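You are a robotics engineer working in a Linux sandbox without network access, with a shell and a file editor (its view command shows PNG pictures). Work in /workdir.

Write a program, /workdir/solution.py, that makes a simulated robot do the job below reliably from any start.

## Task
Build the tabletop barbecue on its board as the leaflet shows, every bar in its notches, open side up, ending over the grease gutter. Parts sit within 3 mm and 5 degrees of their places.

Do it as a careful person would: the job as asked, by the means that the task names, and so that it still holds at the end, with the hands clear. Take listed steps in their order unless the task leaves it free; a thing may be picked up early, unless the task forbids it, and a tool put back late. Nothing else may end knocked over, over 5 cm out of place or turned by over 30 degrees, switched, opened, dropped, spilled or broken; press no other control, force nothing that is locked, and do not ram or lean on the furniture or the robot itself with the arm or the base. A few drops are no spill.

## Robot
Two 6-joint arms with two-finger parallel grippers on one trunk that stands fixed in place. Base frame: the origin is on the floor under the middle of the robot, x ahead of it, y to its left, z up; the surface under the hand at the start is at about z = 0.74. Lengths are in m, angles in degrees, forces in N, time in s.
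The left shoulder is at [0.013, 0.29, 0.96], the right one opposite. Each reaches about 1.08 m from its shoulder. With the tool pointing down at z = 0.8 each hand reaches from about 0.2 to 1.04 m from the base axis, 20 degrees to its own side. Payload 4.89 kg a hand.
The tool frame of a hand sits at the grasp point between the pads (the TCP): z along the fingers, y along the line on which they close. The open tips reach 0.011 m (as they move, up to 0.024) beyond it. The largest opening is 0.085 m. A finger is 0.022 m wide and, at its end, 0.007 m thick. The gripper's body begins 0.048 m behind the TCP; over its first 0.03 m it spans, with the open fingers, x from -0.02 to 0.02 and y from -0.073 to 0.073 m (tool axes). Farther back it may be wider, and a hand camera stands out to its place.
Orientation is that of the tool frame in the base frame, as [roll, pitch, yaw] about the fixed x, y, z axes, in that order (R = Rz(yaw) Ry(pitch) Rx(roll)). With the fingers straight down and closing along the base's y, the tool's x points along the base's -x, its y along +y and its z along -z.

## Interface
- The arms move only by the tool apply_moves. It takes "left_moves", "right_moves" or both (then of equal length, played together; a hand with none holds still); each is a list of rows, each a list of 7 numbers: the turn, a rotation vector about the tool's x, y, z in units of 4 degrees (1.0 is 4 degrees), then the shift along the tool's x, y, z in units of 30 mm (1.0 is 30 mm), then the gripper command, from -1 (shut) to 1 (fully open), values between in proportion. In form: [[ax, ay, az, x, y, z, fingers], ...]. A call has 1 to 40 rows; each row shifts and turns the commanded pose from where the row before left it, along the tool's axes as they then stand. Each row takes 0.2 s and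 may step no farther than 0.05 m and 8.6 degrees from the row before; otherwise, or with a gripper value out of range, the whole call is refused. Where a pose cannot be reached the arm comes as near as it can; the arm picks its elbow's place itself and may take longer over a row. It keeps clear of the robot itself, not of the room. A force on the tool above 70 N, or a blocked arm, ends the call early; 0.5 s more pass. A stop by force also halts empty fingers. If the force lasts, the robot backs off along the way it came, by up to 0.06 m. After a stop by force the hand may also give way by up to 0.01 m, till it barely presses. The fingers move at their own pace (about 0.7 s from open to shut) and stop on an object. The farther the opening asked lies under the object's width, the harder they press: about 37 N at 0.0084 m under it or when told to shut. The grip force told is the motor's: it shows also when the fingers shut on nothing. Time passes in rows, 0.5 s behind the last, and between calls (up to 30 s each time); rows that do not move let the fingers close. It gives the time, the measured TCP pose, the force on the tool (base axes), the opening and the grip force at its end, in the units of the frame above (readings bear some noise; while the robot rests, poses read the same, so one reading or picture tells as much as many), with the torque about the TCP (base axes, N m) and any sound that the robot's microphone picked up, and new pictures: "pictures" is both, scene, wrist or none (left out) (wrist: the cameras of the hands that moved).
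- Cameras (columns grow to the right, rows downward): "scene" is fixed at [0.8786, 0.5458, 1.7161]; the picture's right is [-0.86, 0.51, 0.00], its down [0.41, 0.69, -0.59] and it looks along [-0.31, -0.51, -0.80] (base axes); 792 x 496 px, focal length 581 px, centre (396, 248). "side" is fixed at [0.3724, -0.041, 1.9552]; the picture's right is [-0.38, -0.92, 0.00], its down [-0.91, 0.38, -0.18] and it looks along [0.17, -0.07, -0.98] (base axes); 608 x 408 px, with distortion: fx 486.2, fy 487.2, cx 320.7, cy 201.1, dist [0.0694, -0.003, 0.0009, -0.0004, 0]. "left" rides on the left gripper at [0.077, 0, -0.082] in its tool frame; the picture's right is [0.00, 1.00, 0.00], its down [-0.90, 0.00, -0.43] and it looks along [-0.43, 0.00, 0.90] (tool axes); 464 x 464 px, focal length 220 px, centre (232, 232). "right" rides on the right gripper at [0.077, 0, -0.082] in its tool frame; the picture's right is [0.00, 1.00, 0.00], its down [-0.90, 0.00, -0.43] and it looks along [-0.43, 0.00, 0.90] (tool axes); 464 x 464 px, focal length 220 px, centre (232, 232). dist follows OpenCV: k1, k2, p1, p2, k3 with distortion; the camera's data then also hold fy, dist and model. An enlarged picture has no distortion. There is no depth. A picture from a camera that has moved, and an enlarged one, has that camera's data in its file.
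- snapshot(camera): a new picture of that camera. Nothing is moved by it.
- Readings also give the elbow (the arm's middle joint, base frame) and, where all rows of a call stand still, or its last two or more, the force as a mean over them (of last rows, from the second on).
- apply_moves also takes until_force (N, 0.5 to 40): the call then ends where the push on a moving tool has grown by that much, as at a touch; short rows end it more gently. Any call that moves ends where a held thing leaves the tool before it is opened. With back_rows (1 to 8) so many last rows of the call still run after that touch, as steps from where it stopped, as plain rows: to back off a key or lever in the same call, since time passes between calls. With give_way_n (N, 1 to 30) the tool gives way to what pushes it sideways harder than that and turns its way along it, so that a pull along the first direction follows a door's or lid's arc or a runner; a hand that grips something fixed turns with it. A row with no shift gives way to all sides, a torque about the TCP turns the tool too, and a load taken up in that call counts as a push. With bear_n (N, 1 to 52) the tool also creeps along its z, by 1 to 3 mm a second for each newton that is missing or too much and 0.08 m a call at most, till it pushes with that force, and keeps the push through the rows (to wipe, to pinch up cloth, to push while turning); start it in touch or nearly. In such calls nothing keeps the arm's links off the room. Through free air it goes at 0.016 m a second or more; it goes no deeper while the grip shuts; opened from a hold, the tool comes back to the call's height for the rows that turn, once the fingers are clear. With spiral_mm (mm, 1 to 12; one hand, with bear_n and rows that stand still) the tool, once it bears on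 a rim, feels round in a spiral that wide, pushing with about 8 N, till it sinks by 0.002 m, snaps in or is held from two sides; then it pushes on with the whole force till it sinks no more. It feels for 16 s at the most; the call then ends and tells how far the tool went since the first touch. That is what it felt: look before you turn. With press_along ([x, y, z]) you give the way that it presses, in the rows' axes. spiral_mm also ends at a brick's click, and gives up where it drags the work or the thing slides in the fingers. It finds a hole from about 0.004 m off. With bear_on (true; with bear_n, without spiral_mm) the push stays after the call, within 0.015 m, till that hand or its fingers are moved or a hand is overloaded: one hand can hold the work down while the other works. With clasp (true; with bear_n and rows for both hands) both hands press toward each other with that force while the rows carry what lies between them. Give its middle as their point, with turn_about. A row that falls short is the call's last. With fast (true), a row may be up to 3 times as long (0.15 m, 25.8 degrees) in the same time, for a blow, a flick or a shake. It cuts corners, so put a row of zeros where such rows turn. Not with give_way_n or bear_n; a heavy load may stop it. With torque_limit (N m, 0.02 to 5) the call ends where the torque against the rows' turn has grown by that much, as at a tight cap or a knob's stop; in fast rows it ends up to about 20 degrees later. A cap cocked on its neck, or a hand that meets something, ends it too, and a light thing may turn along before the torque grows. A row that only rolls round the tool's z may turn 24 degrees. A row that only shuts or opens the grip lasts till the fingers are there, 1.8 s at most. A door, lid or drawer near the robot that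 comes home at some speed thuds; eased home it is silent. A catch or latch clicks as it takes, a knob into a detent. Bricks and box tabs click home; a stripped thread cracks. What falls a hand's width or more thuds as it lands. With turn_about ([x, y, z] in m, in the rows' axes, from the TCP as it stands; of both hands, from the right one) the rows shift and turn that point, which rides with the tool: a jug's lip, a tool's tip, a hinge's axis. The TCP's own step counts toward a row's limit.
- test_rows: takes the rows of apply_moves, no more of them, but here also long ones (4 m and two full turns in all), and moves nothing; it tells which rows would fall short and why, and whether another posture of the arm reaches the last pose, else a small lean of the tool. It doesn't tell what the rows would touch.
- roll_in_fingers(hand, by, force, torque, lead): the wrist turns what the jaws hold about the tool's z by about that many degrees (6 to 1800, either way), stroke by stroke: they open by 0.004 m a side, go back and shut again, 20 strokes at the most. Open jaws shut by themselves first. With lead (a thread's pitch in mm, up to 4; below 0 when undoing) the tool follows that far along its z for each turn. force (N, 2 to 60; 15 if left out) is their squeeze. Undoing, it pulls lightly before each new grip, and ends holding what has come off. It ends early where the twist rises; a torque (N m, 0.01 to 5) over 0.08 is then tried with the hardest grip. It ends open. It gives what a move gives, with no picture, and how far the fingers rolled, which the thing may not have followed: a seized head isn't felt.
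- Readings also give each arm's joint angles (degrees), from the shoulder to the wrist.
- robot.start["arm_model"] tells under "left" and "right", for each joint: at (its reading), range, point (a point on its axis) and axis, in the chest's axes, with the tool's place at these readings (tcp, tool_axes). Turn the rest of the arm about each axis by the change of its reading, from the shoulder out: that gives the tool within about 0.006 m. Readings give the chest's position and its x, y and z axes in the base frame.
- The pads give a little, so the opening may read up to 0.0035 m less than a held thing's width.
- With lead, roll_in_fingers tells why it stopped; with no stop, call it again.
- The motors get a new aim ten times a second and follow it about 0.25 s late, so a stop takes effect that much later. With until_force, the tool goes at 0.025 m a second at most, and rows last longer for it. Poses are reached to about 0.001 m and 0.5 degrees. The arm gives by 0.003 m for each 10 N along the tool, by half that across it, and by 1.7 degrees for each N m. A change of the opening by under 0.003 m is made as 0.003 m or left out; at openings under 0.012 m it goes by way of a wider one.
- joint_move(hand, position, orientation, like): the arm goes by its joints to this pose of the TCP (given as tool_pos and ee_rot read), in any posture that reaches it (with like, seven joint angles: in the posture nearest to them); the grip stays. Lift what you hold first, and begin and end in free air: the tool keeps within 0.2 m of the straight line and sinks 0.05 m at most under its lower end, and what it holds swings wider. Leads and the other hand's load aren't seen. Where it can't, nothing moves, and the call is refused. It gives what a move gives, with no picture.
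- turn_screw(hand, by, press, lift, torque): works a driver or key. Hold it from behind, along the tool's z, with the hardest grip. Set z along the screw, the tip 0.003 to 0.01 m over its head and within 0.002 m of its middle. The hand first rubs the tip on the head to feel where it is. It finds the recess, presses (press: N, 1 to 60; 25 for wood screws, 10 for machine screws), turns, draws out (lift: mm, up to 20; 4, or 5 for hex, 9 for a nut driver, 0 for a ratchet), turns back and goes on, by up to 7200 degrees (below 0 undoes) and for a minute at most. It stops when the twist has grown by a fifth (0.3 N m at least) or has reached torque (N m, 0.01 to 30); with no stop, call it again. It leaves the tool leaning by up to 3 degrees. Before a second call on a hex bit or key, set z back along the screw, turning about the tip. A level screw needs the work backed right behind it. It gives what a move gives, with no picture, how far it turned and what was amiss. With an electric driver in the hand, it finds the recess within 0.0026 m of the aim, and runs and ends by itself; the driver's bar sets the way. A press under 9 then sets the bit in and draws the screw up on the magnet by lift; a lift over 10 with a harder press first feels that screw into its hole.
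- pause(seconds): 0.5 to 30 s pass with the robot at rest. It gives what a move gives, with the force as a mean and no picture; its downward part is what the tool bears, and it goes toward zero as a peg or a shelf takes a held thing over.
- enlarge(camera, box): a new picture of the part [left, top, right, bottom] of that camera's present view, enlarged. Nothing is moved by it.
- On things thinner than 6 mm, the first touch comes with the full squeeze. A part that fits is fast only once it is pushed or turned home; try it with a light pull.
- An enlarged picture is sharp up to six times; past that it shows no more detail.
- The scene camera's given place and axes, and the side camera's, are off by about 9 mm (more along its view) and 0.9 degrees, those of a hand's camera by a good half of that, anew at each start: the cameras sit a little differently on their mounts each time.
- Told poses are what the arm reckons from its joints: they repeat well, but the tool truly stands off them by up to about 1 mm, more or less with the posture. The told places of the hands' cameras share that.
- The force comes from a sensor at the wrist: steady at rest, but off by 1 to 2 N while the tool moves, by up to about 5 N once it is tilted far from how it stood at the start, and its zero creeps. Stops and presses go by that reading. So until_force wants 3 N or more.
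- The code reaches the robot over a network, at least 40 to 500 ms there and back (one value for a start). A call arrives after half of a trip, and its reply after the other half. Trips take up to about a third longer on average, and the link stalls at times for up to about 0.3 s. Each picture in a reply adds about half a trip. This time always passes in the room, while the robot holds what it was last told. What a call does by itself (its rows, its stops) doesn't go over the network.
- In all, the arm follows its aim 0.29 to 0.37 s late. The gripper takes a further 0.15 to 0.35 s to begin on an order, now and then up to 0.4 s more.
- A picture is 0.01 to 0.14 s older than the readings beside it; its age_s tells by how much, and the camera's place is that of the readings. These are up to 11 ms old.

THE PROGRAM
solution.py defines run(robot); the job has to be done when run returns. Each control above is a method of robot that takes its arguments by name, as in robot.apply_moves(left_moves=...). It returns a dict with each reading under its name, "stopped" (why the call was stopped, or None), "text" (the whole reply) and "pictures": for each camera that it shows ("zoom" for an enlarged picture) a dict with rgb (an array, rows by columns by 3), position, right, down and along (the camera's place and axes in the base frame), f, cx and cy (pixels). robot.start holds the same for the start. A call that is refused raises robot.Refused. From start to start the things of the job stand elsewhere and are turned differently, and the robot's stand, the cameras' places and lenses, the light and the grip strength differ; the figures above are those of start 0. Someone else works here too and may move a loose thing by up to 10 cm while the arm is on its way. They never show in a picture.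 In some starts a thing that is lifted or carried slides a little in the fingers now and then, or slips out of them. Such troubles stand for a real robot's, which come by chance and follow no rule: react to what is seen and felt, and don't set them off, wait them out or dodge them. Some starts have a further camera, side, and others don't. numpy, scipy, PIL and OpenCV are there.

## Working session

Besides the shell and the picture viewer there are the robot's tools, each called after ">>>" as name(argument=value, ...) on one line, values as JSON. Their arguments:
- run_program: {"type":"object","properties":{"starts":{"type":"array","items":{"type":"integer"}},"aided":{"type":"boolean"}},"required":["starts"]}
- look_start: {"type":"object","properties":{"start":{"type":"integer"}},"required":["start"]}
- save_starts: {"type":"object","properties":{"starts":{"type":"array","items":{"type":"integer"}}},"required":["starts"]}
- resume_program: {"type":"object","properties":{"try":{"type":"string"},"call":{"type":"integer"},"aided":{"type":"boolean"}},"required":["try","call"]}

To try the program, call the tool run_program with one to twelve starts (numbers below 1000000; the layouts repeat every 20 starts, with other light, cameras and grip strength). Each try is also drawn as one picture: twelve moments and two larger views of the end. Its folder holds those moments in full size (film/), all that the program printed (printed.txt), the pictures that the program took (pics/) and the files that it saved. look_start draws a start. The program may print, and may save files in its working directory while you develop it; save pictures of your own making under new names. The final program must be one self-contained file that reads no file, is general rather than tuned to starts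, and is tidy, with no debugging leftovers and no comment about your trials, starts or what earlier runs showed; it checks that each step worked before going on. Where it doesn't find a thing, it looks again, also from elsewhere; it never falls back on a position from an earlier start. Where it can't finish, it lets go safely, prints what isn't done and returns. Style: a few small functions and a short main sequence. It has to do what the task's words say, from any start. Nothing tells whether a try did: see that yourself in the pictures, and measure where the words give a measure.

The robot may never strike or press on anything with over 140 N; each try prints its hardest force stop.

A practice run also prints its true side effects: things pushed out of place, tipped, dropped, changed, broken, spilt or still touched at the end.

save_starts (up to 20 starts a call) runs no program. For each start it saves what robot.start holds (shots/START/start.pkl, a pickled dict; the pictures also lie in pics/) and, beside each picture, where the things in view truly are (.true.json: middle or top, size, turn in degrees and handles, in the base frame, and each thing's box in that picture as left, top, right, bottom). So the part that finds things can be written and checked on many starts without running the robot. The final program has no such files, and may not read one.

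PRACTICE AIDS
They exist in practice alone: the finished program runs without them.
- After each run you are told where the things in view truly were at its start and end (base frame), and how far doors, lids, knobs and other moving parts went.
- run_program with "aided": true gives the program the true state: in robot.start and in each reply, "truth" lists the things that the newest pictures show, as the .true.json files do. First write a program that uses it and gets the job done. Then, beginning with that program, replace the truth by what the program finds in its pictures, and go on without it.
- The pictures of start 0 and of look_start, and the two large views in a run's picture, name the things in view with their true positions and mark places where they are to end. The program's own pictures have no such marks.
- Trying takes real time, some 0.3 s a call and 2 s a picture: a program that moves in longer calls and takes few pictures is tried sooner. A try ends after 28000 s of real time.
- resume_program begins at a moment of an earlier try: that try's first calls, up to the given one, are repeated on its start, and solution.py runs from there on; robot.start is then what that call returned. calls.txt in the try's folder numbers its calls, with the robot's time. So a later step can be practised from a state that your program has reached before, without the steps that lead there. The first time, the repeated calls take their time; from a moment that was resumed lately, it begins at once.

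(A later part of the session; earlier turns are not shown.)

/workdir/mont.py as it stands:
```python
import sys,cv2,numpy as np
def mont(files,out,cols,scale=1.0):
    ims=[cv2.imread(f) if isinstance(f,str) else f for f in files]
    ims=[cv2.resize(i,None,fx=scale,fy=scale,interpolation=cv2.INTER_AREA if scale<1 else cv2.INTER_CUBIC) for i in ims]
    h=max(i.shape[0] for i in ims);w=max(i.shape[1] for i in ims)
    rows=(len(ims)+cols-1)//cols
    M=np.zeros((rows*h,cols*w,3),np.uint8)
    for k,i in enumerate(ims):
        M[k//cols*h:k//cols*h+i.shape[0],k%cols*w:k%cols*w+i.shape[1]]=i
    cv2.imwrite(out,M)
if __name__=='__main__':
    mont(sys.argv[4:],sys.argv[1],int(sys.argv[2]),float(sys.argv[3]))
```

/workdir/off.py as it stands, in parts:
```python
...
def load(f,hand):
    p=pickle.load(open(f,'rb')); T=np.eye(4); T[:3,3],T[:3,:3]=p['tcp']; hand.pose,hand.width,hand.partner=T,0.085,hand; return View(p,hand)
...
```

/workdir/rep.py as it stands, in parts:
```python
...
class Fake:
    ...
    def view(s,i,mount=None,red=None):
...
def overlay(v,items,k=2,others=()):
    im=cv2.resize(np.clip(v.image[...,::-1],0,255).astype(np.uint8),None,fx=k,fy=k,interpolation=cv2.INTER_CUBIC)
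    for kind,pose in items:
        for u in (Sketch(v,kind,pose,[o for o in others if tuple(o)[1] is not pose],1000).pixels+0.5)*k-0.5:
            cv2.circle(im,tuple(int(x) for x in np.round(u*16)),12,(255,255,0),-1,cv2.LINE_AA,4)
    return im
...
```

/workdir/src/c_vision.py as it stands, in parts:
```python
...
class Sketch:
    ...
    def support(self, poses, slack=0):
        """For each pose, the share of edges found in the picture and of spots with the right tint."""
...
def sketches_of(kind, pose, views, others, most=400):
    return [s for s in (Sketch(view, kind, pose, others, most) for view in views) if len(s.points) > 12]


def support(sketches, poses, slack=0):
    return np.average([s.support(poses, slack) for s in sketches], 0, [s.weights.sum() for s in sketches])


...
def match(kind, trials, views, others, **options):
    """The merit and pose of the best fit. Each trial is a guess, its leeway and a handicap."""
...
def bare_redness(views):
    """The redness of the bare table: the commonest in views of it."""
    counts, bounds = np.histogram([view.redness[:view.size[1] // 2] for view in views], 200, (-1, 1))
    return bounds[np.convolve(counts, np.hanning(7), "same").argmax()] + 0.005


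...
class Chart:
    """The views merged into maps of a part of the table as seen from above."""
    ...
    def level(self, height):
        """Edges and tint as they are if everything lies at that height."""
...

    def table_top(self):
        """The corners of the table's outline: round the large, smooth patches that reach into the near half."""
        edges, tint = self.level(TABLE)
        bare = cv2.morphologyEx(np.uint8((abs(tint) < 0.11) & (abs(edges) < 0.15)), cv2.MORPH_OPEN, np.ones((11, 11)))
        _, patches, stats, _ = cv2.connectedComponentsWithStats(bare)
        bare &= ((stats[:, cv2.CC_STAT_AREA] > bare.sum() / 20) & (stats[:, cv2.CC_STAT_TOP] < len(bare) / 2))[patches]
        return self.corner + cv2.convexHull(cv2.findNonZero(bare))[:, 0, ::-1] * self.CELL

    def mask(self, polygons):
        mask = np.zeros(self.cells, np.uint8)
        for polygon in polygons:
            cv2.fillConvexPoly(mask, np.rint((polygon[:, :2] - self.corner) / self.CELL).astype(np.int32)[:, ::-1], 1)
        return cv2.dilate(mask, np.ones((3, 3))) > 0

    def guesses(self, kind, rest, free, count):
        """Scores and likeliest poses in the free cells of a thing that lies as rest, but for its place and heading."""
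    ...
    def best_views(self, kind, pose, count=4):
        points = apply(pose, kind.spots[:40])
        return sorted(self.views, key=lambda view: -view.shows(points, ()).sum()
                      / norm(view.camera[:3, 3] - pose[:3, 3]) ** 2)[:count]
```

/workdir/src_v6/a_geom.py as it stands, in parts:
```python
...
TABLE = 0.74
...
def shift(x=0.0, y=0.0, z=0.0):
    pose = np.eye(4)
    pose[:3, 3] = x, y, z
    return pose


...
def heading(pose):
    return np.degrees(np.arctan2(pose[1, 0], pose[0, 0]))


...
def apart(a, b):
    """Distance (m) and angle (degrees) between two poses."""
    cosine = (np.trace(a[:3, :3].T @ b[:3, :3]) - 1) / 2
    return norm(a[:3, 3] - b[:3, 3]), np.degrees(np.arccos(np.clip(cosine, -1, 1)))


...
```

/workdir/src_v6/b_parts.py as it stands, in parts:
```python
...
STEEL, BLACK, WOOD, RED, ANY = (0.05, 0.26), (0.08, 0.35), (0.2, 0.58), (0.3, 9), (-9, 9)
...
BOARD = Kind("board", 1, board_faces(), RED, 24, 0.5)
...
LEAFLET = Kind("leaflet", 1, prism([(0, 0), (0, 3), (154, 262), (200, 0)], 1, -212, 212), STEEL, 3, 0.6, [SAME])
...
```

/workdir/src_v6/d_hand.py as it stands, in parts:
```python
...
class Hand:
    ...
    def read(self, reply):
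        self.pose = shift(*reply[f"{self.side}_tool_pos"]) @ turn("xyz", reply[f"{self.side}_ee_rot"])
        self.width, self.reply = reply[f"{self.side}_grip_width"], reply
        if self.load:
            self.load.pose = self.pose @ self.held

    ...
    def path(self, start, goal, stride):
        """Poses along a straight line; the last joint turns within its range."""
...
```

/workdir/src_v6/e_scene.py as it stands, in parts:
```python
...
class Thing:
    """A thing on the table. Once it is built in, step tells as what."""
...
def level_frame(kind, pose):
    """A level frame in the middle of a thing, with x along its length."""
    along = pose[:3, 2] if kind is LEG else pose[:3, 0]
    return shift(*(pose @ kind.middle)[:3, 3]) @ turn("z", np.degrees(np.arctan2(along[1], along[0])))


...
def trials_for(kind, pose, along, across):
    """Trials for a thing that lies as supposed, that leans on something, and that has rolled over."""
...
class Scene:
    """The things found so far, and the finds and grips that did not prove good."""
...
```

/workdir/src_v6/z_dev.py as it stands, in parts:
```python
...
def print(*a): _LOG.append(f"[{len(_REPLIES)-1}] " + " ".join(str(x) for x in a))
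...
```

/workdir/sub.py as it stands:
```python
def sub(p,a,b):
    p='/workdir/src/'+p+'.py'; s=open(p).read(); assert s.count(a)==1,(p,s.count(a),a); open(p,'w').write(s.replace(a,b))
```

```bash
cd /workdir && cat src/g_job.py src/z_dev.py build.sh rep.py t30.py
```

```text
# ---------------------------------------------------------------- the job

SURVEY = [(0.5, 0.52, 0), (0.8, 0.56, 10), (0.65, 0.42, 0), (0.8, 0.32, 10), (0.5, 0.28, 0), (0.65, 0.16, 0),
          (0.78, 0.06, 10), (0.5, 0.03, 0)]
NUDGES = [(0, 0), (0, 0), (0, 1.5), (0, -1.5), (1.5, 0), (-1.5, 0)]
SPARE_TRIES = 14


class Builder:
    def __init__(self, robot):
        self.hands = left, right = Hand(robot, "left"), Hand(robot, "right")
        left.partner, right.partner = right, left
        self.scene, self.unsure = Scene(), []
        self.changes = itertools.cycle([SAME, shift(-0.07, 0.03) @ turn("z", 70), shift(-0.04, -0.03) @ turn("z", -70)])

    # ------------------------------------------------------------ getting about

    def park(self, hand):
        if not hand.load and apart(hand.pose, hand.rest)[0] > 0.02:
            self.travel(hand, hand.rest)

    def travel(self, hand, goal, **options):
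        """Go to a pose over the top of everything, with the other arm out of the way unless it holds something."""
        if goal is not hand.rest:
            self.park(hand.partner)
        boxes, cloud, far = hand.boxes(), self.scene.cloud(hand.load), apart(hand.pose, goal)[0] > 0.15
        for height in np.arange(0, 0.3, 0.02) + max(hand.pose[2, 3], goal[2, 3], TABLE + 0.15 * far):
            first, last = (hand.within_reach(shift(z=height - pose[2, 3]) @ pose) for pose in (hand.pose, goal))
            tightest = hand.within_reach(min(hand.path(first, last, 0.03), key=lambda pose: norm(hand.outward(pose))))
            way = hand.path(first, tightest, 0.03) + hand.path(tightest, last, 0.03)
            if height > TABLE + 0.38 or all(self.scene.clearance(hand, pose, boxes, cloud) > (0.035 if far else 0.008) for pose in way):
                break
        hand.move(first, tightest, last, goal, **options)

    # ------------------------------------------------------------ looking

    def look_from(self, hand, pose):
        self.travel(hand, pose, pictures="wrist")
        return hand.view()

    def survey(self):
        """A chart of the whole table, from other places than the last time."""
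        views, change = [], next(self.changes)
        for hand in self.hands:
            hand.set_fingers(WIDE)
            poses = [shift(x, y * hand.sign, TABLE + 0.28) @ turn("y", -tilt) @ change @ DOWN for x, y, tilt in SURVEY]
            own = [self.look_from(hand, hand.within_reach(pose)) for pose in poses]
            hand.table_redness = bare_redness(own)
            views += own
        return Chart(views)

    def find_board(self, chart):
        """Find the board and calibrate both cameras on it; tells whether that worked."""
        board, scores = chart.guesses(BOARD, shift(z=TABLE), chart.mask([chart.table_top()]), 1)[0][1], []
        for hand in self.hands[::-1]:
            views = Chart([view for view in chart.views if view.hand is hand]).best_views(BOARD, board, 3)
            views += [self.look_from(hand, shift(*board[:3, 3] + z * UP) @ turn("z", yaw - 25 * hand.sign) @ DOWN)
                      for yaw, z in ((-90, 0.22), (0, 0.14), (90, 0.22))]
            board = calibrate(hand, views, board)
            scores += [likeness(BOARD, board, [view]) for view in views]
        self.scene.things = [Thing(BOARD, board)] * bool(min(scores) > BOARD.sure)
        return bool(self.scene.things)

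    def get_to_know_the_table(self):
        chart = self.survey()
        if not self.find_board(chart):
            raise Mishap("the board was not found")
        if not self.scene.take_stock(Chart(chart.views)):
            self.scene.take_stock(Chart(chart.views + self.survey().views))

    def look_around(self, place):
        """A chart of a spot from three sides."""
        hand = min(self.hands, key=lambda hand: norm(hand.base - place))
        above = hand.wrist(hand.within_reach(shift(max(place[0], 0.36), place[1], TABLE + 0.24) @ DOWN))[0]
        poses = [hand.within_reach(above @ turn("z", roll) @ shift(0.02)) for roll in (-120, 0, 120)]
        cloud, views = self.scene.cloud(), []
        for pose in poses[::-1] if hand.posture(hand.pose)[1] > 0 else poses:
            while self.scene.clearance(hand, pose, hand_boxes(WIDE), cloud) < 0.02:
                pose = shift(-0.01, 0, 0.005) @ pose
            self.travel(hand, pose)
            hand.set_fingers(WIDE)
            views.append(hand.view())
        return Chart(views, place[:2], (240, 240))

    def review(self, chart, reach, wanted=None):
        """Bring what is known of the things within reach of the chart's centre up to date."""
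        scene = self.scene
        scene.follow_board(chart)
        for thing in list(scene.things):
            if thing.kind in (BOARD, LEAFLET) or norm(thing.centre[:2] - chart.centre) > reach:
                continue
            views = chart.best_views(*thing)[::-1]
            if not thing.step:
                stays = scene.refit(thing, views, trials_for(*thing, 6, 6)[:1], 1 if thing.kind in GRIPS else 0.8)
            else:
                hidden = any(other.step and covers(other, thing) for other in scene.things)
                stays = hidden or scene.verify(thing, thing.step, views, 3 * MM)
            if not stays:
                scene.things.remove(thing)
        for kind in KINDS:
            scene.discover(chart, kind, kind is wanted)

    def side_view(self, hand, tool):
        """A view of the place of a grip from farther back and beside it."""
        cloud = self.scene.cloud()
        poses = [hand.within_reach(tool @ shift(x, y, -0.1)) for x in (-0.03, 0.03) for y in (-0.07, 0.07)]
        return self.look_from(hand, max(poses, key=lambda pose: self.scene.clearance(hand, pose, hand.boxes(), cloud)
                                        - hand.posture(pose)[0] / 100 - (inv(tool) @ pose)[0, 3] / 10))

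    def post_watcher(self, hand):
        """Aim the other hand's camera from the side at what this hand holds."""
        watcher, target, cloud = hand.partner, hand.load.centre, self.scene.cloud()
        bearing = np.degrees(np.arctan2(*(target - watcher.rest[:3, 3])[1::-1]))

        def cost(pose):
            space = min(cdist(hand.bones(hand.pose), watcher.bones(pose)).min() - 0.16,
                        self.scene.clearance(watcher, pose, watcher.boxes(), cloud))
            return watcher.strain(pose) + abs(pose[:3, 1] @ hand.pose[:3, 1]) + 8 * norm(pose[:3, 3] - target) - 100 * space

        aims = [turn("z", bearing + swing) @ turn("y", -38) @ DOWN for swing in range(-60, 61, 20)]
        post = min((shift(*target - apply(aim @ MOUNT, (0, 0, distance))) @ aim for aim in aims for distance in (0.32, 0.4, 0.48)), key=cost)
        if cost(post) < np.inf:
            self.travel(watcher, post)

    def check_load(self, hand, views, either_way=False):
        """See how the load sits in the fingers. It may have slid, and a fallen part may face either way."""
        sag = 3 if hand.load.kind is FIREBOX else 0.5
        rooms = [leeway(1.5, 0.5, 1.5, sag, 0.7, 0.5), leeway(6, 1, 10, sag, 8, 1), leeway(18, 1, 32, sag, 30, 1)]
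        trials = [(rolled(*hand.load, angle), room, 0.025 * rank)
                  for angle in (0, 180)[:1 + either_way] for rank, room in enumerate(rooms)]
        if not self.scene.refit(hand.load, views, trials, 0.7, pivot=hand.pose @ shift(z=0.015), crowd=2400):
            raise Mishap(f"the {hand.load.kind.name} does not sit in the fingers as it should")
        hand.held = inv(hand.pose) @ hand.load.pose

    def watch_load(self, hand, gripped):
        """Check with both cameras a load that was gripped at a pose in the tool frame; returns the hand's own view."""
        load, views = hand.load, [hand.view(), hand.partner.close_up(hand.load)]
        self.check_load(hand, views)
        unmoved = Thing(load.kind, hand.pose @ gripped)
        x, y, z = load.centre - unmoved.centre
        # Loads slide downward. A small drift or lean may as well come from the other arm's camera.
        if np.hypot(x, y) < 2.5 * MM:
            if load.kind is LEG and apart(load.pose, unmoved.pose)[1] < 4.5:
                load.pose = shift(x, y, z) @ unmoved.pose
            hand.held = inv(hand.pose) @ shift(-0.6 * x, -0.6 * y) @ load.pose
        return views[0]

    # ------------------------------------------------------------ handling

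    def choose(self, step):
        """A loose part for the step and the carry that picks it up. Without one, look over the table again."""
        for again in (False, True):
            if again:
                self.review(self.survey(), 9, step.kind)
            for thing in self.scene.loose(step):
                if carry := Planner(self.scene, self.hands, thing, step).plan():
                    self.unsure = [thing]
                    return thing, carry
        self.unsure = self.scene.loose(step)[:1]
        self.scene.doubts += [thing.pose for thing in self.unsure]
        raise Mishap(f"no {step.kind.name} is to be had")

    def approach(self, thing, carry):
        """Bring the open fingers before the thing and look at it; tells whether it lies about as expected."""
        hand, tool = carry.hand, thing.pose @ carry.grip.pose
        hand.set_fingers(carry.grip.opening)
        views = [self.side_view(hand, tool), self.look_from(hand, tool @ BACK)]
        if hand.partner.load:
            self.check_load(hand.partner, views, either_way=thing.kind in ROLLS)
        elif not self.scene.refit(thing, views, trials_for(*thing, 6, 6)):
            self.scene.doubts.append(thing.pose)
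            raise Mishap(f"the {thing.kind.name} is not where it was")
        return np.less(apart(tool, thing.pose @ carry.grip.pose), (8 * MM, 6)).all()

    def grasp(self, thing, carry):
        hand, grip, tool = carry.hand, carry.grip, thing.pose @ carry.grip.pose
        hand.grip, hand.poise = grip, carry.goal @ grip.pose if hand.partner.load else tool
        if hand.feel(tool @ BACK, tool) or apart(hand.pose, tool)[0] < 2.5 * MM:
            hand.set_fingers(0)
        if abs(hand.width - grip.width) > 2 * MM:
            self.scene.doubts += [thing.pose] if hand.width < MM else [tool, tool @ HALF_TURN]
            raise Mishap(f"the fingers did not close on the {thing.kind.name}")
        off = inv(hand.pose) @ tool
        hand.load, hand.held = thing, shift(off[0, 3], 0, off[2, 3]) @ turn("y", np.degrees(off[0, 2])) @ inv(grip.pose)

    def pick_up(self, step):
        """Lift a part for the step; returns its carry."""
        for _ in range(3):
            thing, carry = self.choose(step)
            if self.approach(thing, carry):
                self.grasp(thing, carry)
                hand, start = carry.hand, carry.hand.pose
                if hand.lift(RISE @ start):
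                    return carry
                hand.feel(start, force=12)
                hand.let_go()
                raise Mishap(f"the {step.kind.name} is caught")
        raise Mishap(f"it is not clear how the {step.kind.name} lies")

    def hand_over(self, step, giver):
        """Pass a hand's load to the other hand; returns the new carry."""
        thing = giver.load
        for _ in range(3):
            give = Carry(giver, giver.grip._replace(pose=inv(giver.held)), None)
            for _, give, take in Planner(self.scene, self.hands, thing, step).hand_overs(giver, [(0, give)])[:1]:
                self.travel(giver, give.goal @ give.grip.pose)
                if self.approach(thing, take):
                    self.grasp(thing, take)
                    giver.let_go()
                    giver.move(giver.pose @ BACK @ BACK)
                    return take
        raise Mishap(f"the {step.kind.name} has to be laid down and gripped anew")

    def insert(self, step, carry):
        """Lower the load into its seat, feeling about a little if it does not go in."""
        hand, base = carry.hand, self.scene.base(step)
        seat, gripped = inv(base.pose) @ carry.goal, hand.held
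        entry, force = step.depth + 7 * MM, 8 if step.kind is LEG else 5

        def above(height, x=0, y=0):
            return base.pose @ shift(x * MM, y * MM, height) @ seat @ inv(hand.held)

        def height():
            return (hand.load.pose @ step.kind.middle - base.pose @ seat @ step.kind.middle)[2, 3]

        self.travel(hand, above(max(step.depth + 0.04, 0.07)), pictures="wrist")
        self.post_watcher(hand)
        views = [self.watch_load(hand, gripped)]
        hand.feel(above(max(height(), entry)), above(entry), pictures="wrist")
        for nudge in NUDGES:
            views.append(self.watch_load(hand, gripped))
            if not (self.scene.refine_base(step, views[-2:]) or self.scene.refine_base(step, [hand.partner.view()])):
                self.unsure.append(self.scene.board)
                raise Mishap(f"the {base.kind.name} is not where it was")
            if hand.feel(above(entry, *nudge), above(6 * MM, *nudge), force=force):
                hand.feel(above(-4 * MM, *nudge), stride=0.7 * MM, force=force)
            if height() > 3 * MM:
                self.watch_load(hand, gripped)
            if height() < 4 * MM:
                return
            hand.lift(shift(z=entry - height()) @ hand.pose, pictures="wrist")
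        self.unsure.append(self.scene.board)
        raise Mishap(f"the {step.kind.name} does not go in")

    def set_down(self, hand):
        """Put the load down on the nearest free spot of the table."""
        kind, cloud = hand.load.kind, self.scene.cloud(hand.load)
        lowered = shift(z=TABLE + 0.012 - apply(hand.poise @ hand.held, kind.corners)[:, 2].min()) @ hand.poise
        low, high = self.scene.table.min(0) + 0.14, self.scene.table.max(0) - 0.14
        spots = [shift(x - lowered[0, 3], y - lowered[1, 3]) @ lowered
                 for x in np.arange(low[0], high[0], 0.04) for y in np.arange(low[1], high[1], 0.04)]
        boxes = hand.boxes() + np.array([-25, 25, -25, 25, 0, 0])
        spot = max((spot for spot in spots if hand.strain(RISE @ spot, 90) < np.inf), default=lowered,
                   key=lambda spot: min(0.005, gap(boxes, apply(inv(spot), cloud))) - apart(spot, lowered)[0] / 1000)
        self.travel(hand, RISE @ spot)
        hand.feel(shift(z=-0.02) @ spot, stride=3 * MM)

    def build_in(self, step):
        carry = self.pick_up(step)
        if carry.goal is None:
            carry = self.hand_over(step, carry.hand)
        hand, thing = carry.hand, carry.hand.load
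        self.insert(step, carry)
        tool = hand.pose
        hand.let_go(pictures="wrist")
        views = [hand.view(), self.side_view(hand, tool)]
        if step.kind is FIREBOX:
            views = self.look_around(thing.centre).views
        self.scene.refine_base(step, views)
        self.scene.verify(thing, step, views, 2.2 * MM)
        if not thing.step:
            raise Mishap(f"the {step.kind.name} does not sit in its place")

    def empty_hands(self):
        for hand in sorted(self.hands, key=lambda hand: bool(hand.load)):
            if hand.load and not hand.partner.load:
                self.set_down(hand)
                self.unsure = [thing for thing in self.unsure if thing is not hand.load]
            if hand.grip:
                hand.let_go()

    def recover(self):
        """After a mishap, free the hands and find out what has become of the things concerned."""
        self.empty_hands()
        while self.unsure:
            thing = self.unsure.pop()
            if thing.kind is not BOARD:
                self.scene.things = self.scene.besides(thing)
            self.review(self.look_around(thing.centre), 0.16, thing.kind)

    def advance(self):
        """Do the next thing that is to be done; tells whether the barbecue is finished."""
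        self.recover()
        if not self.scene.things:
            self.get_to_know_the_table()
        for step in self.scene.open_steps()[:1]:
            self.build_in(step)
            self.unsure = []
        # The work is looked over twice: before the firebox covers the legs, and at the end.
        if all(step.kind is FIREBOX for step in self.scene.open_steps()[:1]):
            self.review(self.look_around(self.scene.board.centre), 0.16, LEG)
        return not self.scene.open_steps()

    def stand_back(self):
        self.empty_hands()
        for hand in self.hands:
            self.park(hand)
        return True


def persist(robot, action, tries):
    """Repeat an action, through mishaps, until it tells that it is done."""
    for _ in range(tries):
        try:
            if action():
                return
        except (Mishap, robot.Refused) as mishap:
            print(f"Trouble: {mishap}")


def run(robot):
    builder = Builder(robot)
    persist(robot, builder.advance, len(STEPS) + SPARE_TRIES)
    persist(robot, builder.stand_back, 3)
    missing = [step.kind.name for step in builder.scene.open_steps()]
    print("Not done: " + ", ".join(missing) if missing else "The barbecue is built.")


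# ================= development wrapper (not part of the final program)
import pickle, time, traceback
_LOG, _REPLIES, _FITS = [], [], []
_say = print
def print(*a): _LOG.append(f"[{len(_REPLIES)-1}] " + " ".join(str(x) for x in a))
class _Rec:
    def __init__(s, r): s._r = r; s.start = r.start; s.Refused = r.Refused; s._keep('start', {}, r.start)
    def _keep(s, name, k, o):
        d = {a: b for a, b in o.items() if a not in ('pictures',)}
        d['pictures'] = {c: {a: b for a, b in p.items() if a != 'rgb'} for c, p in (o.get('pictures') or {}).items()}
        d['_call'] = (name, k); _REPLIES.append(d)
        if o.get('stopped'): print('STOP', o['stopped'][:70], [o.get(h + '_contact_force') for h in ('left', 'right') if h + '_moves' in k])
    def __getattr__(s, name):
        def f(**k):
            o = getattr(s._r, name)(**k); s._keep(name, k, o); return o
        return f
_vinit = View.__init__
def _vi(self, *a, **k): _vinit(self, *a, **k); self.call = len(_REPLIES) - 1
View.__init__ = _vi
_refit = Scene.refit
def _rf(self, thing, views, *room, **o):
    g = thing.pose; ok = _refit(self, thing, views, *room, **o); others = self.besides(thing)
    _FITS.append(dict(kind=thing.kind.name, guess=g, pose=thing.pose, ok=ok, o=o, calls=[v.call for v in views], mounts=[v.hand.mount for v in views], red=[v.hand.table_redness for v in views], others=[(k.name, p) for k, p in others]))
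    P = o.get('pivot', g @ thing.kind.middle); d = inv(P) @ thing.pose @ inv(g) @ P
    print('  fit', thing.kind.name, 'HELD' if 'pivot' in o else '', ok, [round(float(likeness(thing.kind, thing.pose, [v], others)), 2) for v in views], (d[:3, 3] * 1000).round(1), Rotation.from_matrix(d[:3, :3]).as_rotvec(degrees=True).round(1))
    return ok
Scene.refit = _rf
_disc = Scene.discover
def _dc(self, chart, kind, *a):
    n = len(self.things)
    if a and a[0]: _FITS.append(dict(kind=kind.name, o={'disc': 1}, centre=chart.centre, cells=chart.cells, table=self.table, doubts=list(self.doubts), calls=[v.call for v in chart.views], mounts=[v.hand.mount for v in chart.views], red=[v.hand.table_redness for v in chart.views], others=[(k.name, p) for k, p in self.things]))
    _disc(self, chart, kind, *a)
    for t in self.things[n:]: print('  found', kind.name, (t.pose @ kind.middle)[:3, 3].round(3), round(heading(t.pose)), round(lean(t.pose)), round(float(likeness(*t, chart.best_views(*t), self.besides(t))), 2))
    if len(self.every(kind)) < kind.count: print('LACK', kind.name, kind.count - len(self.every(kind)))
Scene.discover = _dc
_ver = Scene.verify
def _vf(self, thing, step, *a):
    ok = _ver(self, thing, step, *a); seat = min(self.seats(step), key=lambda s: apart(s, thing.pose)[1])
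    print('verify', thing.kind.name, bool(thing.step), (apply(inv(self.base(step).pose), [thing.centre, (seat @ thing.kind.middle)[:3, 3]]).T @ (1000, -1000)).round(1), round(apart(seat, thing.pose)[1], 1)); return ok
Scene.verify = _vf
_pl = Planner.plan
def _plan(self):
    p = _pl(self)
    if not p or p.goal is None or p.grip.cost > 2.5: print('NOTE plan', self.thing.kind.name, p and (p.hand.side, round(p.grip.cost, 1), round(p.grip.width * 1000), 'regrip' if p.goal is None else 'direct'))
    return p
Planner.plan = _plan
_run = run
def run(robot):
    t = time.process_time()
    try: _run(_Rec(robot))
    except Exception: print(traceback.format_exc()); print("CRASH", traceback.format_exc().split("\n")[-2])
    open('log.txt', 'w').write("\n".join(_LOG) + "\n"); pickle.dump((_REPLIES, _FITS), open('rec.pkl', 'wb'))
    _say(_LOG[-1][:50], len(_REPLIES), 'cpu', round(time.process_time() - t))
#!/bin/bash
# build.sh dev|drop|final
cd /workdir; if [ "$1" = final ]; then cat src/[a-y]_*.py > solution.py; else cat src/[a-z]_*.py > solution.py; fi
[ "$1" = drop ] && cat src/z_drop.py.off >> solution.py
python3 -c "import solution" && wc -l solution.py
# offline replay helpers: python3 rep.py RUN
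import os,sys,glob
os.environ['OMP_NUM_THREADS']=os.environ['OPENBLAS_NUM_THREADS']='1'
for _f in sorted(glob.glob('/workdir/src/[a-z]_*.py')): exec(compile(open(_f).read(),_f,'exec'))
import types
cv2.setNumThreads(1)
from mont import mont
KN={'grill board':BOARD,'grill leg':LEG,'black firebox':FIREBOX,'coal grate':GRATE,'copper grease gutter':GUTTER,'notched rail':RAIL,'grill bar':BAR}
BY={k.name:k for k in globals().copy().values() if isinstance(k,Kind)}
class End(BaseException): pass
class Fake:
    class Refused(Exception): pass
    def __init__(s,run):
        s.d=glob.glob(f'/workdir/runs/{run}')[-1]+'/'; s.R,s.F=pickle.load(open(s.d+'rec.pkl','rb')); s.i=0
        ids=sorted({int(os.path.basename(f).split('_')[0]) for f in glob.glob(s.d+'pics/*.png')})
        s.ids=dict(zip([i for i,r in enumerate(s.R) if r['pictures']],ids)); s.start=s.reply(0)
    def reply(s,i):
        r=dict(s.R[i]); r['pictures']={c:dict(p,rgb=cv2.imread(s.d+f'pics/{s.ids[i]:03d}_{c}.png')[...,::-1]) for c,p in r['pictures'].items()}; return r
    def __getattr__(s,name):
        def f(**k):
            s.i+=1
            if s.i>=len(s.R) or s.R[s.i]['_call'][0]!=name or set(k)!=set(s.R[s.i]['_call'][1]): raise End(s.i)
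            return s.reply(s.i)
        return f
    def view(s,i,mount=None,red=None):
        while not s.R[i]['pictures']: i-=1
        r=s.reply(i); c=list(r['pictures'])[0]; j=i
        h=c if c!='zoom' else r['_call'][1]['camera']
        while h+'_tool_pos' not in s.R[j]: j-=1
        if mount is None:
            for f in s.F:
                for cc,m,rd in zip(f['calls'],f['mounts'],f['red']):
                    if h in s.R[cc]['pictures']: mount,red=m,rd
        q=s.R[j]; H={k:types.SimpleNamespace(mount=MOUNT if mount is None else mount,table_redness=red or 0,pose=shift(*q[k+'_tool_pos'])@turn('xyz',q[k+'_ee_rot']),width=q[k+'_grip_width']) for k in ('left','right')}
        H[h].partner=H['left' if h=='right' else 'right']; return View(r['pictures'][c],H[h])
    def case(s,f): return BY[f['kind']],[s.view(*a) for a in zip(f['calls'],f['mounts'],f['red'])],[(BY[n],p) for n,p in f['others']]
def overlay(v,items,k=2,others=()):
    im=cv2.resize(np.clip(v.image[...,::-1],0,255).astype(np.uint8),None,fx=k,fy=k,interpolation=cv2.INTER_CUBIC)
    for kind,pose in items:
        for u in (Sketch(v,kind,pose,[o for o in others if tuple(o)[1] is not pose],1000).pixels+0.5)*k-0.5:
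            cv2.circle(im,tuple(int(x) for x in np.round(u*16)),12,(255,255,0),-1,cv2.LINE_AA,4)
    return im
if __name__=='__main__':
    try: _run(_Rec(Fake(sys.argv[1])))
    except End as e: print('replay ends',e)
    except Exception: print(traceback.format_exc())
    _say('\n'.join(_LOG))
# cache first-survey table maps
from rep import *
from builtins import print
os.makedirs('maps',exist_ok=True)
for d in sorted(sum((glob.glob('runs/'+g) for g in sys.argv[1:]),[])):
    if not os.path.exists(d+'/rec.pkl'): continue
    F=Fake(d[5:]); C=[i for i,r in enumerate(F.R) if r['pictures'] and i][:16]; V=[F.view(c) for c in C]
    for part in V[:8],V[8:]:
        r=bare_redness(part)
        for v in part: v.hand.table_redness=r
    e,t=Chart(V).level(TABLE)
    for v in V: v.hand.mount=MOUNT
    e0,t0=Chart(V).level(TABLE)
    np.save('maps/'+d[5:],np.array([abs(e),t,abs(e0),t0],np.float16))
```

```bash
cd /workdir && ls maps | wc -l && cat > t32.py <<'EOF'
import numpy as np, cv2, sys
rows=[]
for n in sys.argv[1:]:
    a,b=n.split('/'); m=np.load(f'maps/{a}_start{b}.npy').astype(np.float32)
    e,t=m[:2]
    im=np.hstack([cv2.applyColorMap(np.uint8(np.clip((t+0.25)/0.5,0,1)*255),cv2.COLORMAP_JET),cv2.cvtColor(np.uint8(np.clip(e*2,0,1)*255),cv2.COLOR_GRAY2BGR)])
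    im=cv2.resize(im,None,fx=.5,fy=.5,interpolation=cv2.INTER_AREA); cv2.putText(im,n,(5,15),0,.5,(255,255,255),2); rows.append(im)
rows+= [rows[0]*0]*(len(rows)%2)
cv2.imwrite('v/a.png',np.vstack([np.hstack(rows[i:i+2]) for i in range(0,len(rows),2)]))
EOF
python3 t32.py 017/69 015/46 009/3 016/54 017/64 016/58
```

```text
59
```

View /workdir/v/a.png

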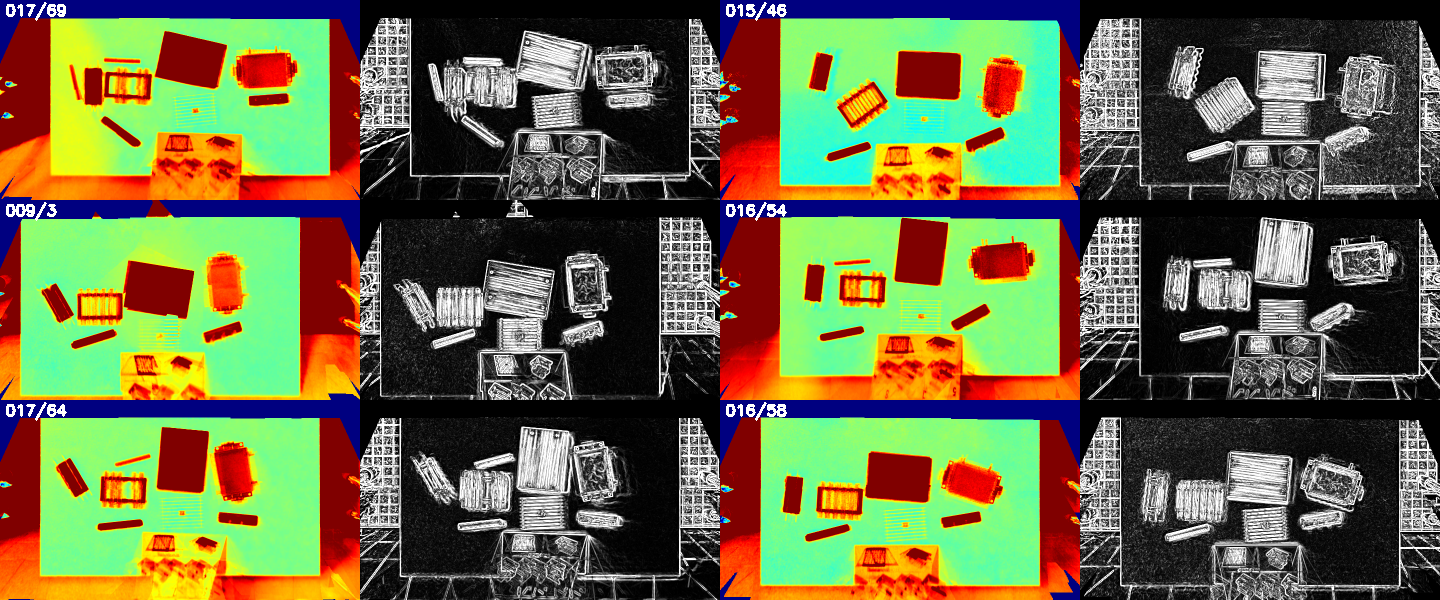

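```bash
cd /workdir && python3 - <<'EOF'
from sub import sub
import re
s=open('src/c_vision.py').read()
a=s.index('    def table_top'); b=s.index('    def mask(')
sub('c_vision', s[a:b], '''    def table_top(self):
        """The corners of the table's outline: round the large, even patches of the table's own tint."""
        tint = cv2.GaussianBlur(self.level(TABLE)[1], (0, 0), 1.5)
        even = cv2.morphologyEx(tint, cv2.MORPH_GRADIENT, np.ones((7, 7))) < 0.03
        _, patches, stats, _ = cv2.connectedComponentsWithStats(cv2.erode(np.uint8(even), np.ones((5, 5))))
        areas = stats[:, cv2.CC_STAT_AREA]
        bare = (areas > even.sum() / 30) & (abs(np.bincount(patches.ravel(), tint.ravel())) < 0.06 * areas)
        top = cv2.dilate(np.uint8(bare[patches] & (patches > 0)), np.ones((13, 13)))
        return self.corner + cv2.convexHull(cv2.findNonZero(top))[:, 0, ::-1] * self.CELL

''')
EOF
cat > t31.py <<'EOF'
from rep import *
from builtins import print
out=[]
for f in sorted(glob.glob('maps/*.npy')):
    m=np.load(f).astype(np.float32); s=f[5:8]+'/'+f[14:-4]
    for e,t in (m[:2],m[2:]):
        ch=Chart([]); ch.level=lambda h:(e,t); T=ch.table_top(); s+=' %.0f,%.0f,%.0f,%.0f'%(T[:,0].min()*100,T[:,0].max()*100,np.ptp(T[:,1])*100,cv2.contourArea(np.float32(T))/np.ptp(T,axis=0).prod()*100)
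        if '-1' in sys.argv: break
    out.append((int(f[14:-4])%20,s))
print(' | '.join(s for _,s in sorted(out)))
EOF
python3 t31.py
```

```text
015/40 28,108,139,99 29,107,139,100 | 016/60 28,108,139,99 29,108,139,99 | 017/60 28,108,139,99 29,108,139,99 | 009/1 20,108,139,95 20,108,139,95 | 011/1 29,108,139,99 29,108,139,99 | 015/41 29,108,139,99 29,107,140,100 | 016/61 28,108,139,99 29,107,139,100 | 009/2 20,107,139,95 20,107,139,95 | 015/42 30,108,139,100 29,108,140,99 | 017/62 28,107,139,100 29,108,138,100 | 009/3 28,117,139,99 29,117,139,100 | 015/43 29,117,139,100 29,118,140,99 | 016/43 29,117,139,100 29,118,140,99 | 017/43 29,117,139,100 29,118,140,99 | 017/63 29,117,139,100 29,118,139,99 | 009/4 20,108,139,95 20,109,140,95 | 015/44 29,107,139,99 29,107,140,100 | 017/64 29,108,139,100 29,107,139,100 | 009/5 20,108,139,97 20,107,138,97 | 015/45 28,108,139,99 29,108,140,100 | 017/65 29,107,139,100 29,110,139,99 | 009/6 23,112,139,97 24,112,140,97 | 011/6 28,112,139,99 29,112,140,99 | 015/46 29,112,139,99 29,114,140,99 | 016/46 29,112,139,99 29,114,140,99 | 017/66 28,112,139,100 29,112,138,99 | 009/7 23,112,139,98 23,112,139,97 | 011/7 29,112,139,100 29,112,139,100 | 015/47 29,112,139,99 29,113,141,99 | 017/67 30,112,139,100 29,111,139,100 | 009/8 20,108,139,97 20,107,138,97 | 015/48 29,107,139,100 29,107,138,100 | 017/68 29,107,139,100 29,108,140,100 | 009/9 20,107,139,98 20,108,140,97 | 011/9 29,107,139,100 29,108,140,99 | 015/49 29,107,139,99 29,108,140,100 | 017/69 29,108,139,99 29,108,139,100 | 009/10 28,117,139,99 29,117,138,99 | 015/50 28,117,139,99 29,118,139,99 | 017/70 29,117,139,99 29,117,140,100 | 011/11 29,117,139,100 29,116,138,100 | 015/51 29,117,139,100 29,117,140,100 | 017/71 29,117,139,100 29,118,141,99 | 011/12 28,108,139,99 29,108,139,99 | 016/52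 29,108,139,99 29,108,141,99 | 011/13 28,108,139,100 29,107,138,100 | 016/53 29,108,139,99 29,108,139,100 | 011/14 29,108,139,100 29,108,139,99 | 016/54 29,108,139,99 29,108,138,99 | 011/15 29,108,139,99 29,108,140,99 | 016/55 29,108,139,99 29,108,138,99 | 009/16 23,112,139,98 22,114,140,96 | 016/56 29,112,139,99 29,113,140,99 | 009/17 24,120,139,95 25,112,138,97 | 016/57 28,112,139,99 29,112,138,99 | 011/18 29,112,139,100 29,113,139,99 | 016/58 29,112,139,99 29,113,140,99 | 011/19 28,117,139,99 29,117,139,99 | 016/59 29,117,139,100 29,117,138,99
```

```bash
cd /workdir && cat t13.py && cat > t33.py <<'EOF'
# leaflet find over cached runs
from rep import *
from builtins import print
for d in sorted(sum((glob.glob('runs/'+g) for g in sys.argv[1:]),[])):
    if not os.path.exists(d+'/rec.pkl'): continue
    F=Fake(d[5:]); C=[i for i,r in enumerate(F.R) if r['pictures'] and i][:16]; V=[F.view(c) for c in C]
    for part in V[:8],V[8:]:
        r=bare_redness(part)
        for v in part: v.hand.table_redness=r
    ch=Chart(V); sc=Scene(); sc.table=ch.table_top()
    sc.things=[Thing(BOARD,[p for f in F.F for n,p in f['others'] if n=='board'][0])]
    s=d[5:8]+'/'+d[14:]
    for tint in (STEEL,(0.015,0.26)):
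        LEAFLET.tint=tint; res=[]
        for k,g in enumerate(sc.guesses(ch,LEAFLET,False)):
            vs=ch.best_views(LEAFLET,g); m,p=match(LEAFLET,trials_for(LEAFLET,g,12,7)[:1],vs,sc.things,pivot=level_frame(LEAFLET,g))
            res.append((m,k,p))
        res.sort(key=lambda r:-r[0]); m,k,p=res[0]
        other=max([r[0] for r in res if apart(r[2],p)[0]>0.03 or apart(r[2],p)[1]>10],default=0)
        s+=' | %.2f #%d %s %.0f (other %.2f)'%(m,k,p[:2,3].round(3),heading(p),other)
    print(s,flush=True)
EOF
(python3 t33.py '017_start6[0-4]' '016_start5[2-6]' > /tmp/o1 2>&1 &) ; python3 t33.py '017_start6[5-9]' '017_start7*' '016_start4*' > /tmp/o2 2>&1; sleep 20; cat /tmp/o1 /tmp/o2
```

```text
# survey detection on recorded runs: python3 t13.py 'RUNGLOB'
from rep import *
from builtins import print
for d in sorted(sum((glob.glob('runs/'+g) for g in sys.argv[1:]),[])):
    F=Fake(d[5:]); C=[i for i,r in enumerate(F.R) if r['pictures'] and i][:16]; V=[F.view(c) for c in C]; t0=time.time()
    T=list({tuple(t['centre']):t for c in [0]+C for t in F.R[c].get('truth') or []}.values()); b=[t for t in T if t['name']=='grill board'][0]
    sc=Scene(); sc.things=[Thing(BOARD,shift(*b['centre'][:2],TABLE)@turn('z',b['yaw']))]; ch=Chart(V); sc.table=ch.table_top()
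    sc.take_stock(ch)
    bad=[t['name'] for t in T if t['name'] in KN and min([norm(x.centre-t['centre']) for x in sc.every(KN[t['name']])]+[9])>(0.02 if 'fire' in t['name'] else 0.006)]
    L=lambda t:round(100*likeness(*t,ch.best_views(*t),sc.besides(t)))
    print(d[5:],'BAD' if bad else '',bad,{k.name[-4:]:[L(t) for t in sc.every(k)] for k in (HOLDER,STAND,RACK)},'bars',min(map(L,sc.every(BAR))),'lean',[round(lean(t.pose)) for t in sc.things if lean(t.pose)>.5],round(time.time()-t0),flush=True)
016/52 | 0.79 #1 [0.863 0.103] -0 (other 0.57) | 0.79 #1 [0.863 0.103] -0 (other 0.57)
016/53 | 0.74 #1 [0.863 0.017] -1 (other 0.45) | 0.74 #2 [0.863 0.017] -1 (other 0.45)
016/54 | 0.79 #1 [0.87 0.1 ] 0 (other 0.53) | 0.79 #1 [0.87 0.1 ] 0 (other 0.53)
016/55 | 0.75 #1 [0.87  0.001] -0 (other 0.50) | 0.75 #1 [0.87  0.001] -0 (other 0.50)
016/56 | 0.87 #0 [0.916 0.137] 0 (other 0.62) | 0.87 #0 [0.916 0.137] 0 (other 0.61)
017/60 | 0.85 #1 [ 0.87  -0.075] 1 (other 0.51) | 0.85 #1 [ 0.87  -0.075] 1 (other 0.51)
017/62 | 0.76 #1 [0.866 0.035] 0 (other 0.44) | 0.76 #1 [0.866 0.035] 0 (other 0.44)
017/63 | 0.73 #1 [ 0.962 -0.088] 0 (other 0.61) | 0.73 #1 [ 0.962 -0.088] 0 (other 0.61)
017/64 | 0.45 #1 [1.066 0.014] 178 (other 0.39) | 0.46 #8 [0.87  0.132] -2 (other 0.44)
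016/43 | 0.80 #1 [ 0.961 -0.087] -0 (other 0.56) | 0.80 #1 [ 0.961 -0.087] -0 (other 0.56)
016/46 | 0.74 #1 [0.916 0.092] 1 (other 0.53) | 0.74 #1 [0.916 0.092] 1 (other 0.53)
017/65 | 0.64 #0 [0.865 0.032] -1 (other 0.42) | 0.64 #0 [0.865 0.032] -1 (other 0.46)
017/66 | 0.88 #1 [0.916 0.091] 1 (other 0.64) | 0.88 #1 [0.916 0.091] 1 (other 0.64)
017/67 | 0.85 #0 [0.917 0.036] 1 (other 0.52) | 0.85 #1 [0.917 0.036] 1 (other 0.46)
017/68 | 0.72 #1 [0.87  0.003] 0 (other 0.47) | 0.72 #1 [0.87  0.003] 0 (other 0.47)
017/69 | 0.76 #0 [0.865 0.099] -1 (other 0.55) | 0.28 #2 [ 0.509 -0.453] -93 (other 0.25)
017/70 | 0.84 #1 [0.97 0.05] 0 (other 0.52) | 0.84 #1 [0.97  0.049] 0 (other 0.52)
017/71 | 0.68 #1 [ 0.972 -0.008] -0 (other 0.52) | 0.68 #1 [ 0.972 -0.008] -0 (other 0.52)
```

```bash
cd /workdir && cat > t34.py <<'EOF'
from rep import *
from builtins import print
ims=[]
for run in sys.argv[1:]:
    F=Fake(run); C=[i for i,r in enumerate(F.R) if r['pictures'] and i][:16]; V=[F.view(c) for c in C]
    for part in V[:8],V[8:]:
        r=bare_redness(part)
        for v in part: v.hand.table_redness=r
    ch=Chart(V); sc=Scene(); sc.table=ch.table_top()
    sc.things=[Thing(BOARD,[p for f in F.F for n,p in f['others'] if n=='board'][0])]
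    t=[t for t in F.R[0]['truth'] if 'leaf' in t['name']][0]; print(t)
    print([(g[:2,3].round(3).tolist(),round(heading(g))) for g in sc.guesses(ch,LEAFLET,False)])
    g=shift(sc.table[:,0].max()-0.207,t['centre'][1],TABLE); vs=ch.best_views(LEAFLET,g)
    m,p=match(LEAFLET,trials_for(LEAFLET,g,12,7)[:1],vs,sc.things,pivot=level_frame(LEAFLET,g)); print(m,p[:2,3],support(sketches_of(LEAFLET,p,vs,()),p[None],1).T)
    ims+=[overlay(v,[(LEAFLET,p)],1)[:300] for v in vs[:3]]
cv2.imwrite('v/a.png',np.vstack([np.hstack(ims[i:i+3]) for i in range(0,len(ims),3)]))
EOF
python3 t34.py 017_start64 017_start65
```

```text
Traceback (most recent call last):
  File "/workdir/t34.py", line 11, in <module>
    t=[t for t in F.R[0]['truth'] if 'leaf' in t['name']][0]; print(t)
      ~~~~~~~~~~~~~~~~~~~~~~~~~~~~~~~~~~~~~~~~~~~~~~~~~~~^^^
IndexError: list index out of range
```

View /workdir/v/a.png

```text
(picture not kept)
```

```bash
cd /workdir && sed -i "s/^    t=\[t for t in F.R.*/    t={'centre':(0,{'64':0.125,'65':0.032}[run[-2:]])}/" t34.py && python3 t34.py 017_start64 017_start65
```

```text
[([0.865, 0.04], -3), ([1.065, 0.017], 177), ([1.062, -0.007], 177), ([0.862, -0.007], -3), ([1.06, -0.073], 177), ([0.867, 0.09], -3), ([1.068, 0.08], 177), ([0.86, -0.068], -3), ([0.86, -0.052], -3)]
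0.41965658038520615 [0.87015328 0.13170949] [[0.49647542 0.59527161]]
[([0.862, 0.032], 0), ([1.065, 0.035], 180), ([0.865, 0.122], 0), ([0.522, 0.595], 90), ([0.607, 0.595], 90), ([0.567, 0.595], 90), ([0.695, 0.595], 90), ([0.502, 0.795], -90), ([0.638, 0.795], -90)]
0.6422394857406003 [0.86518252 0.03190114] [[0.64223949 0.86853605]]
```

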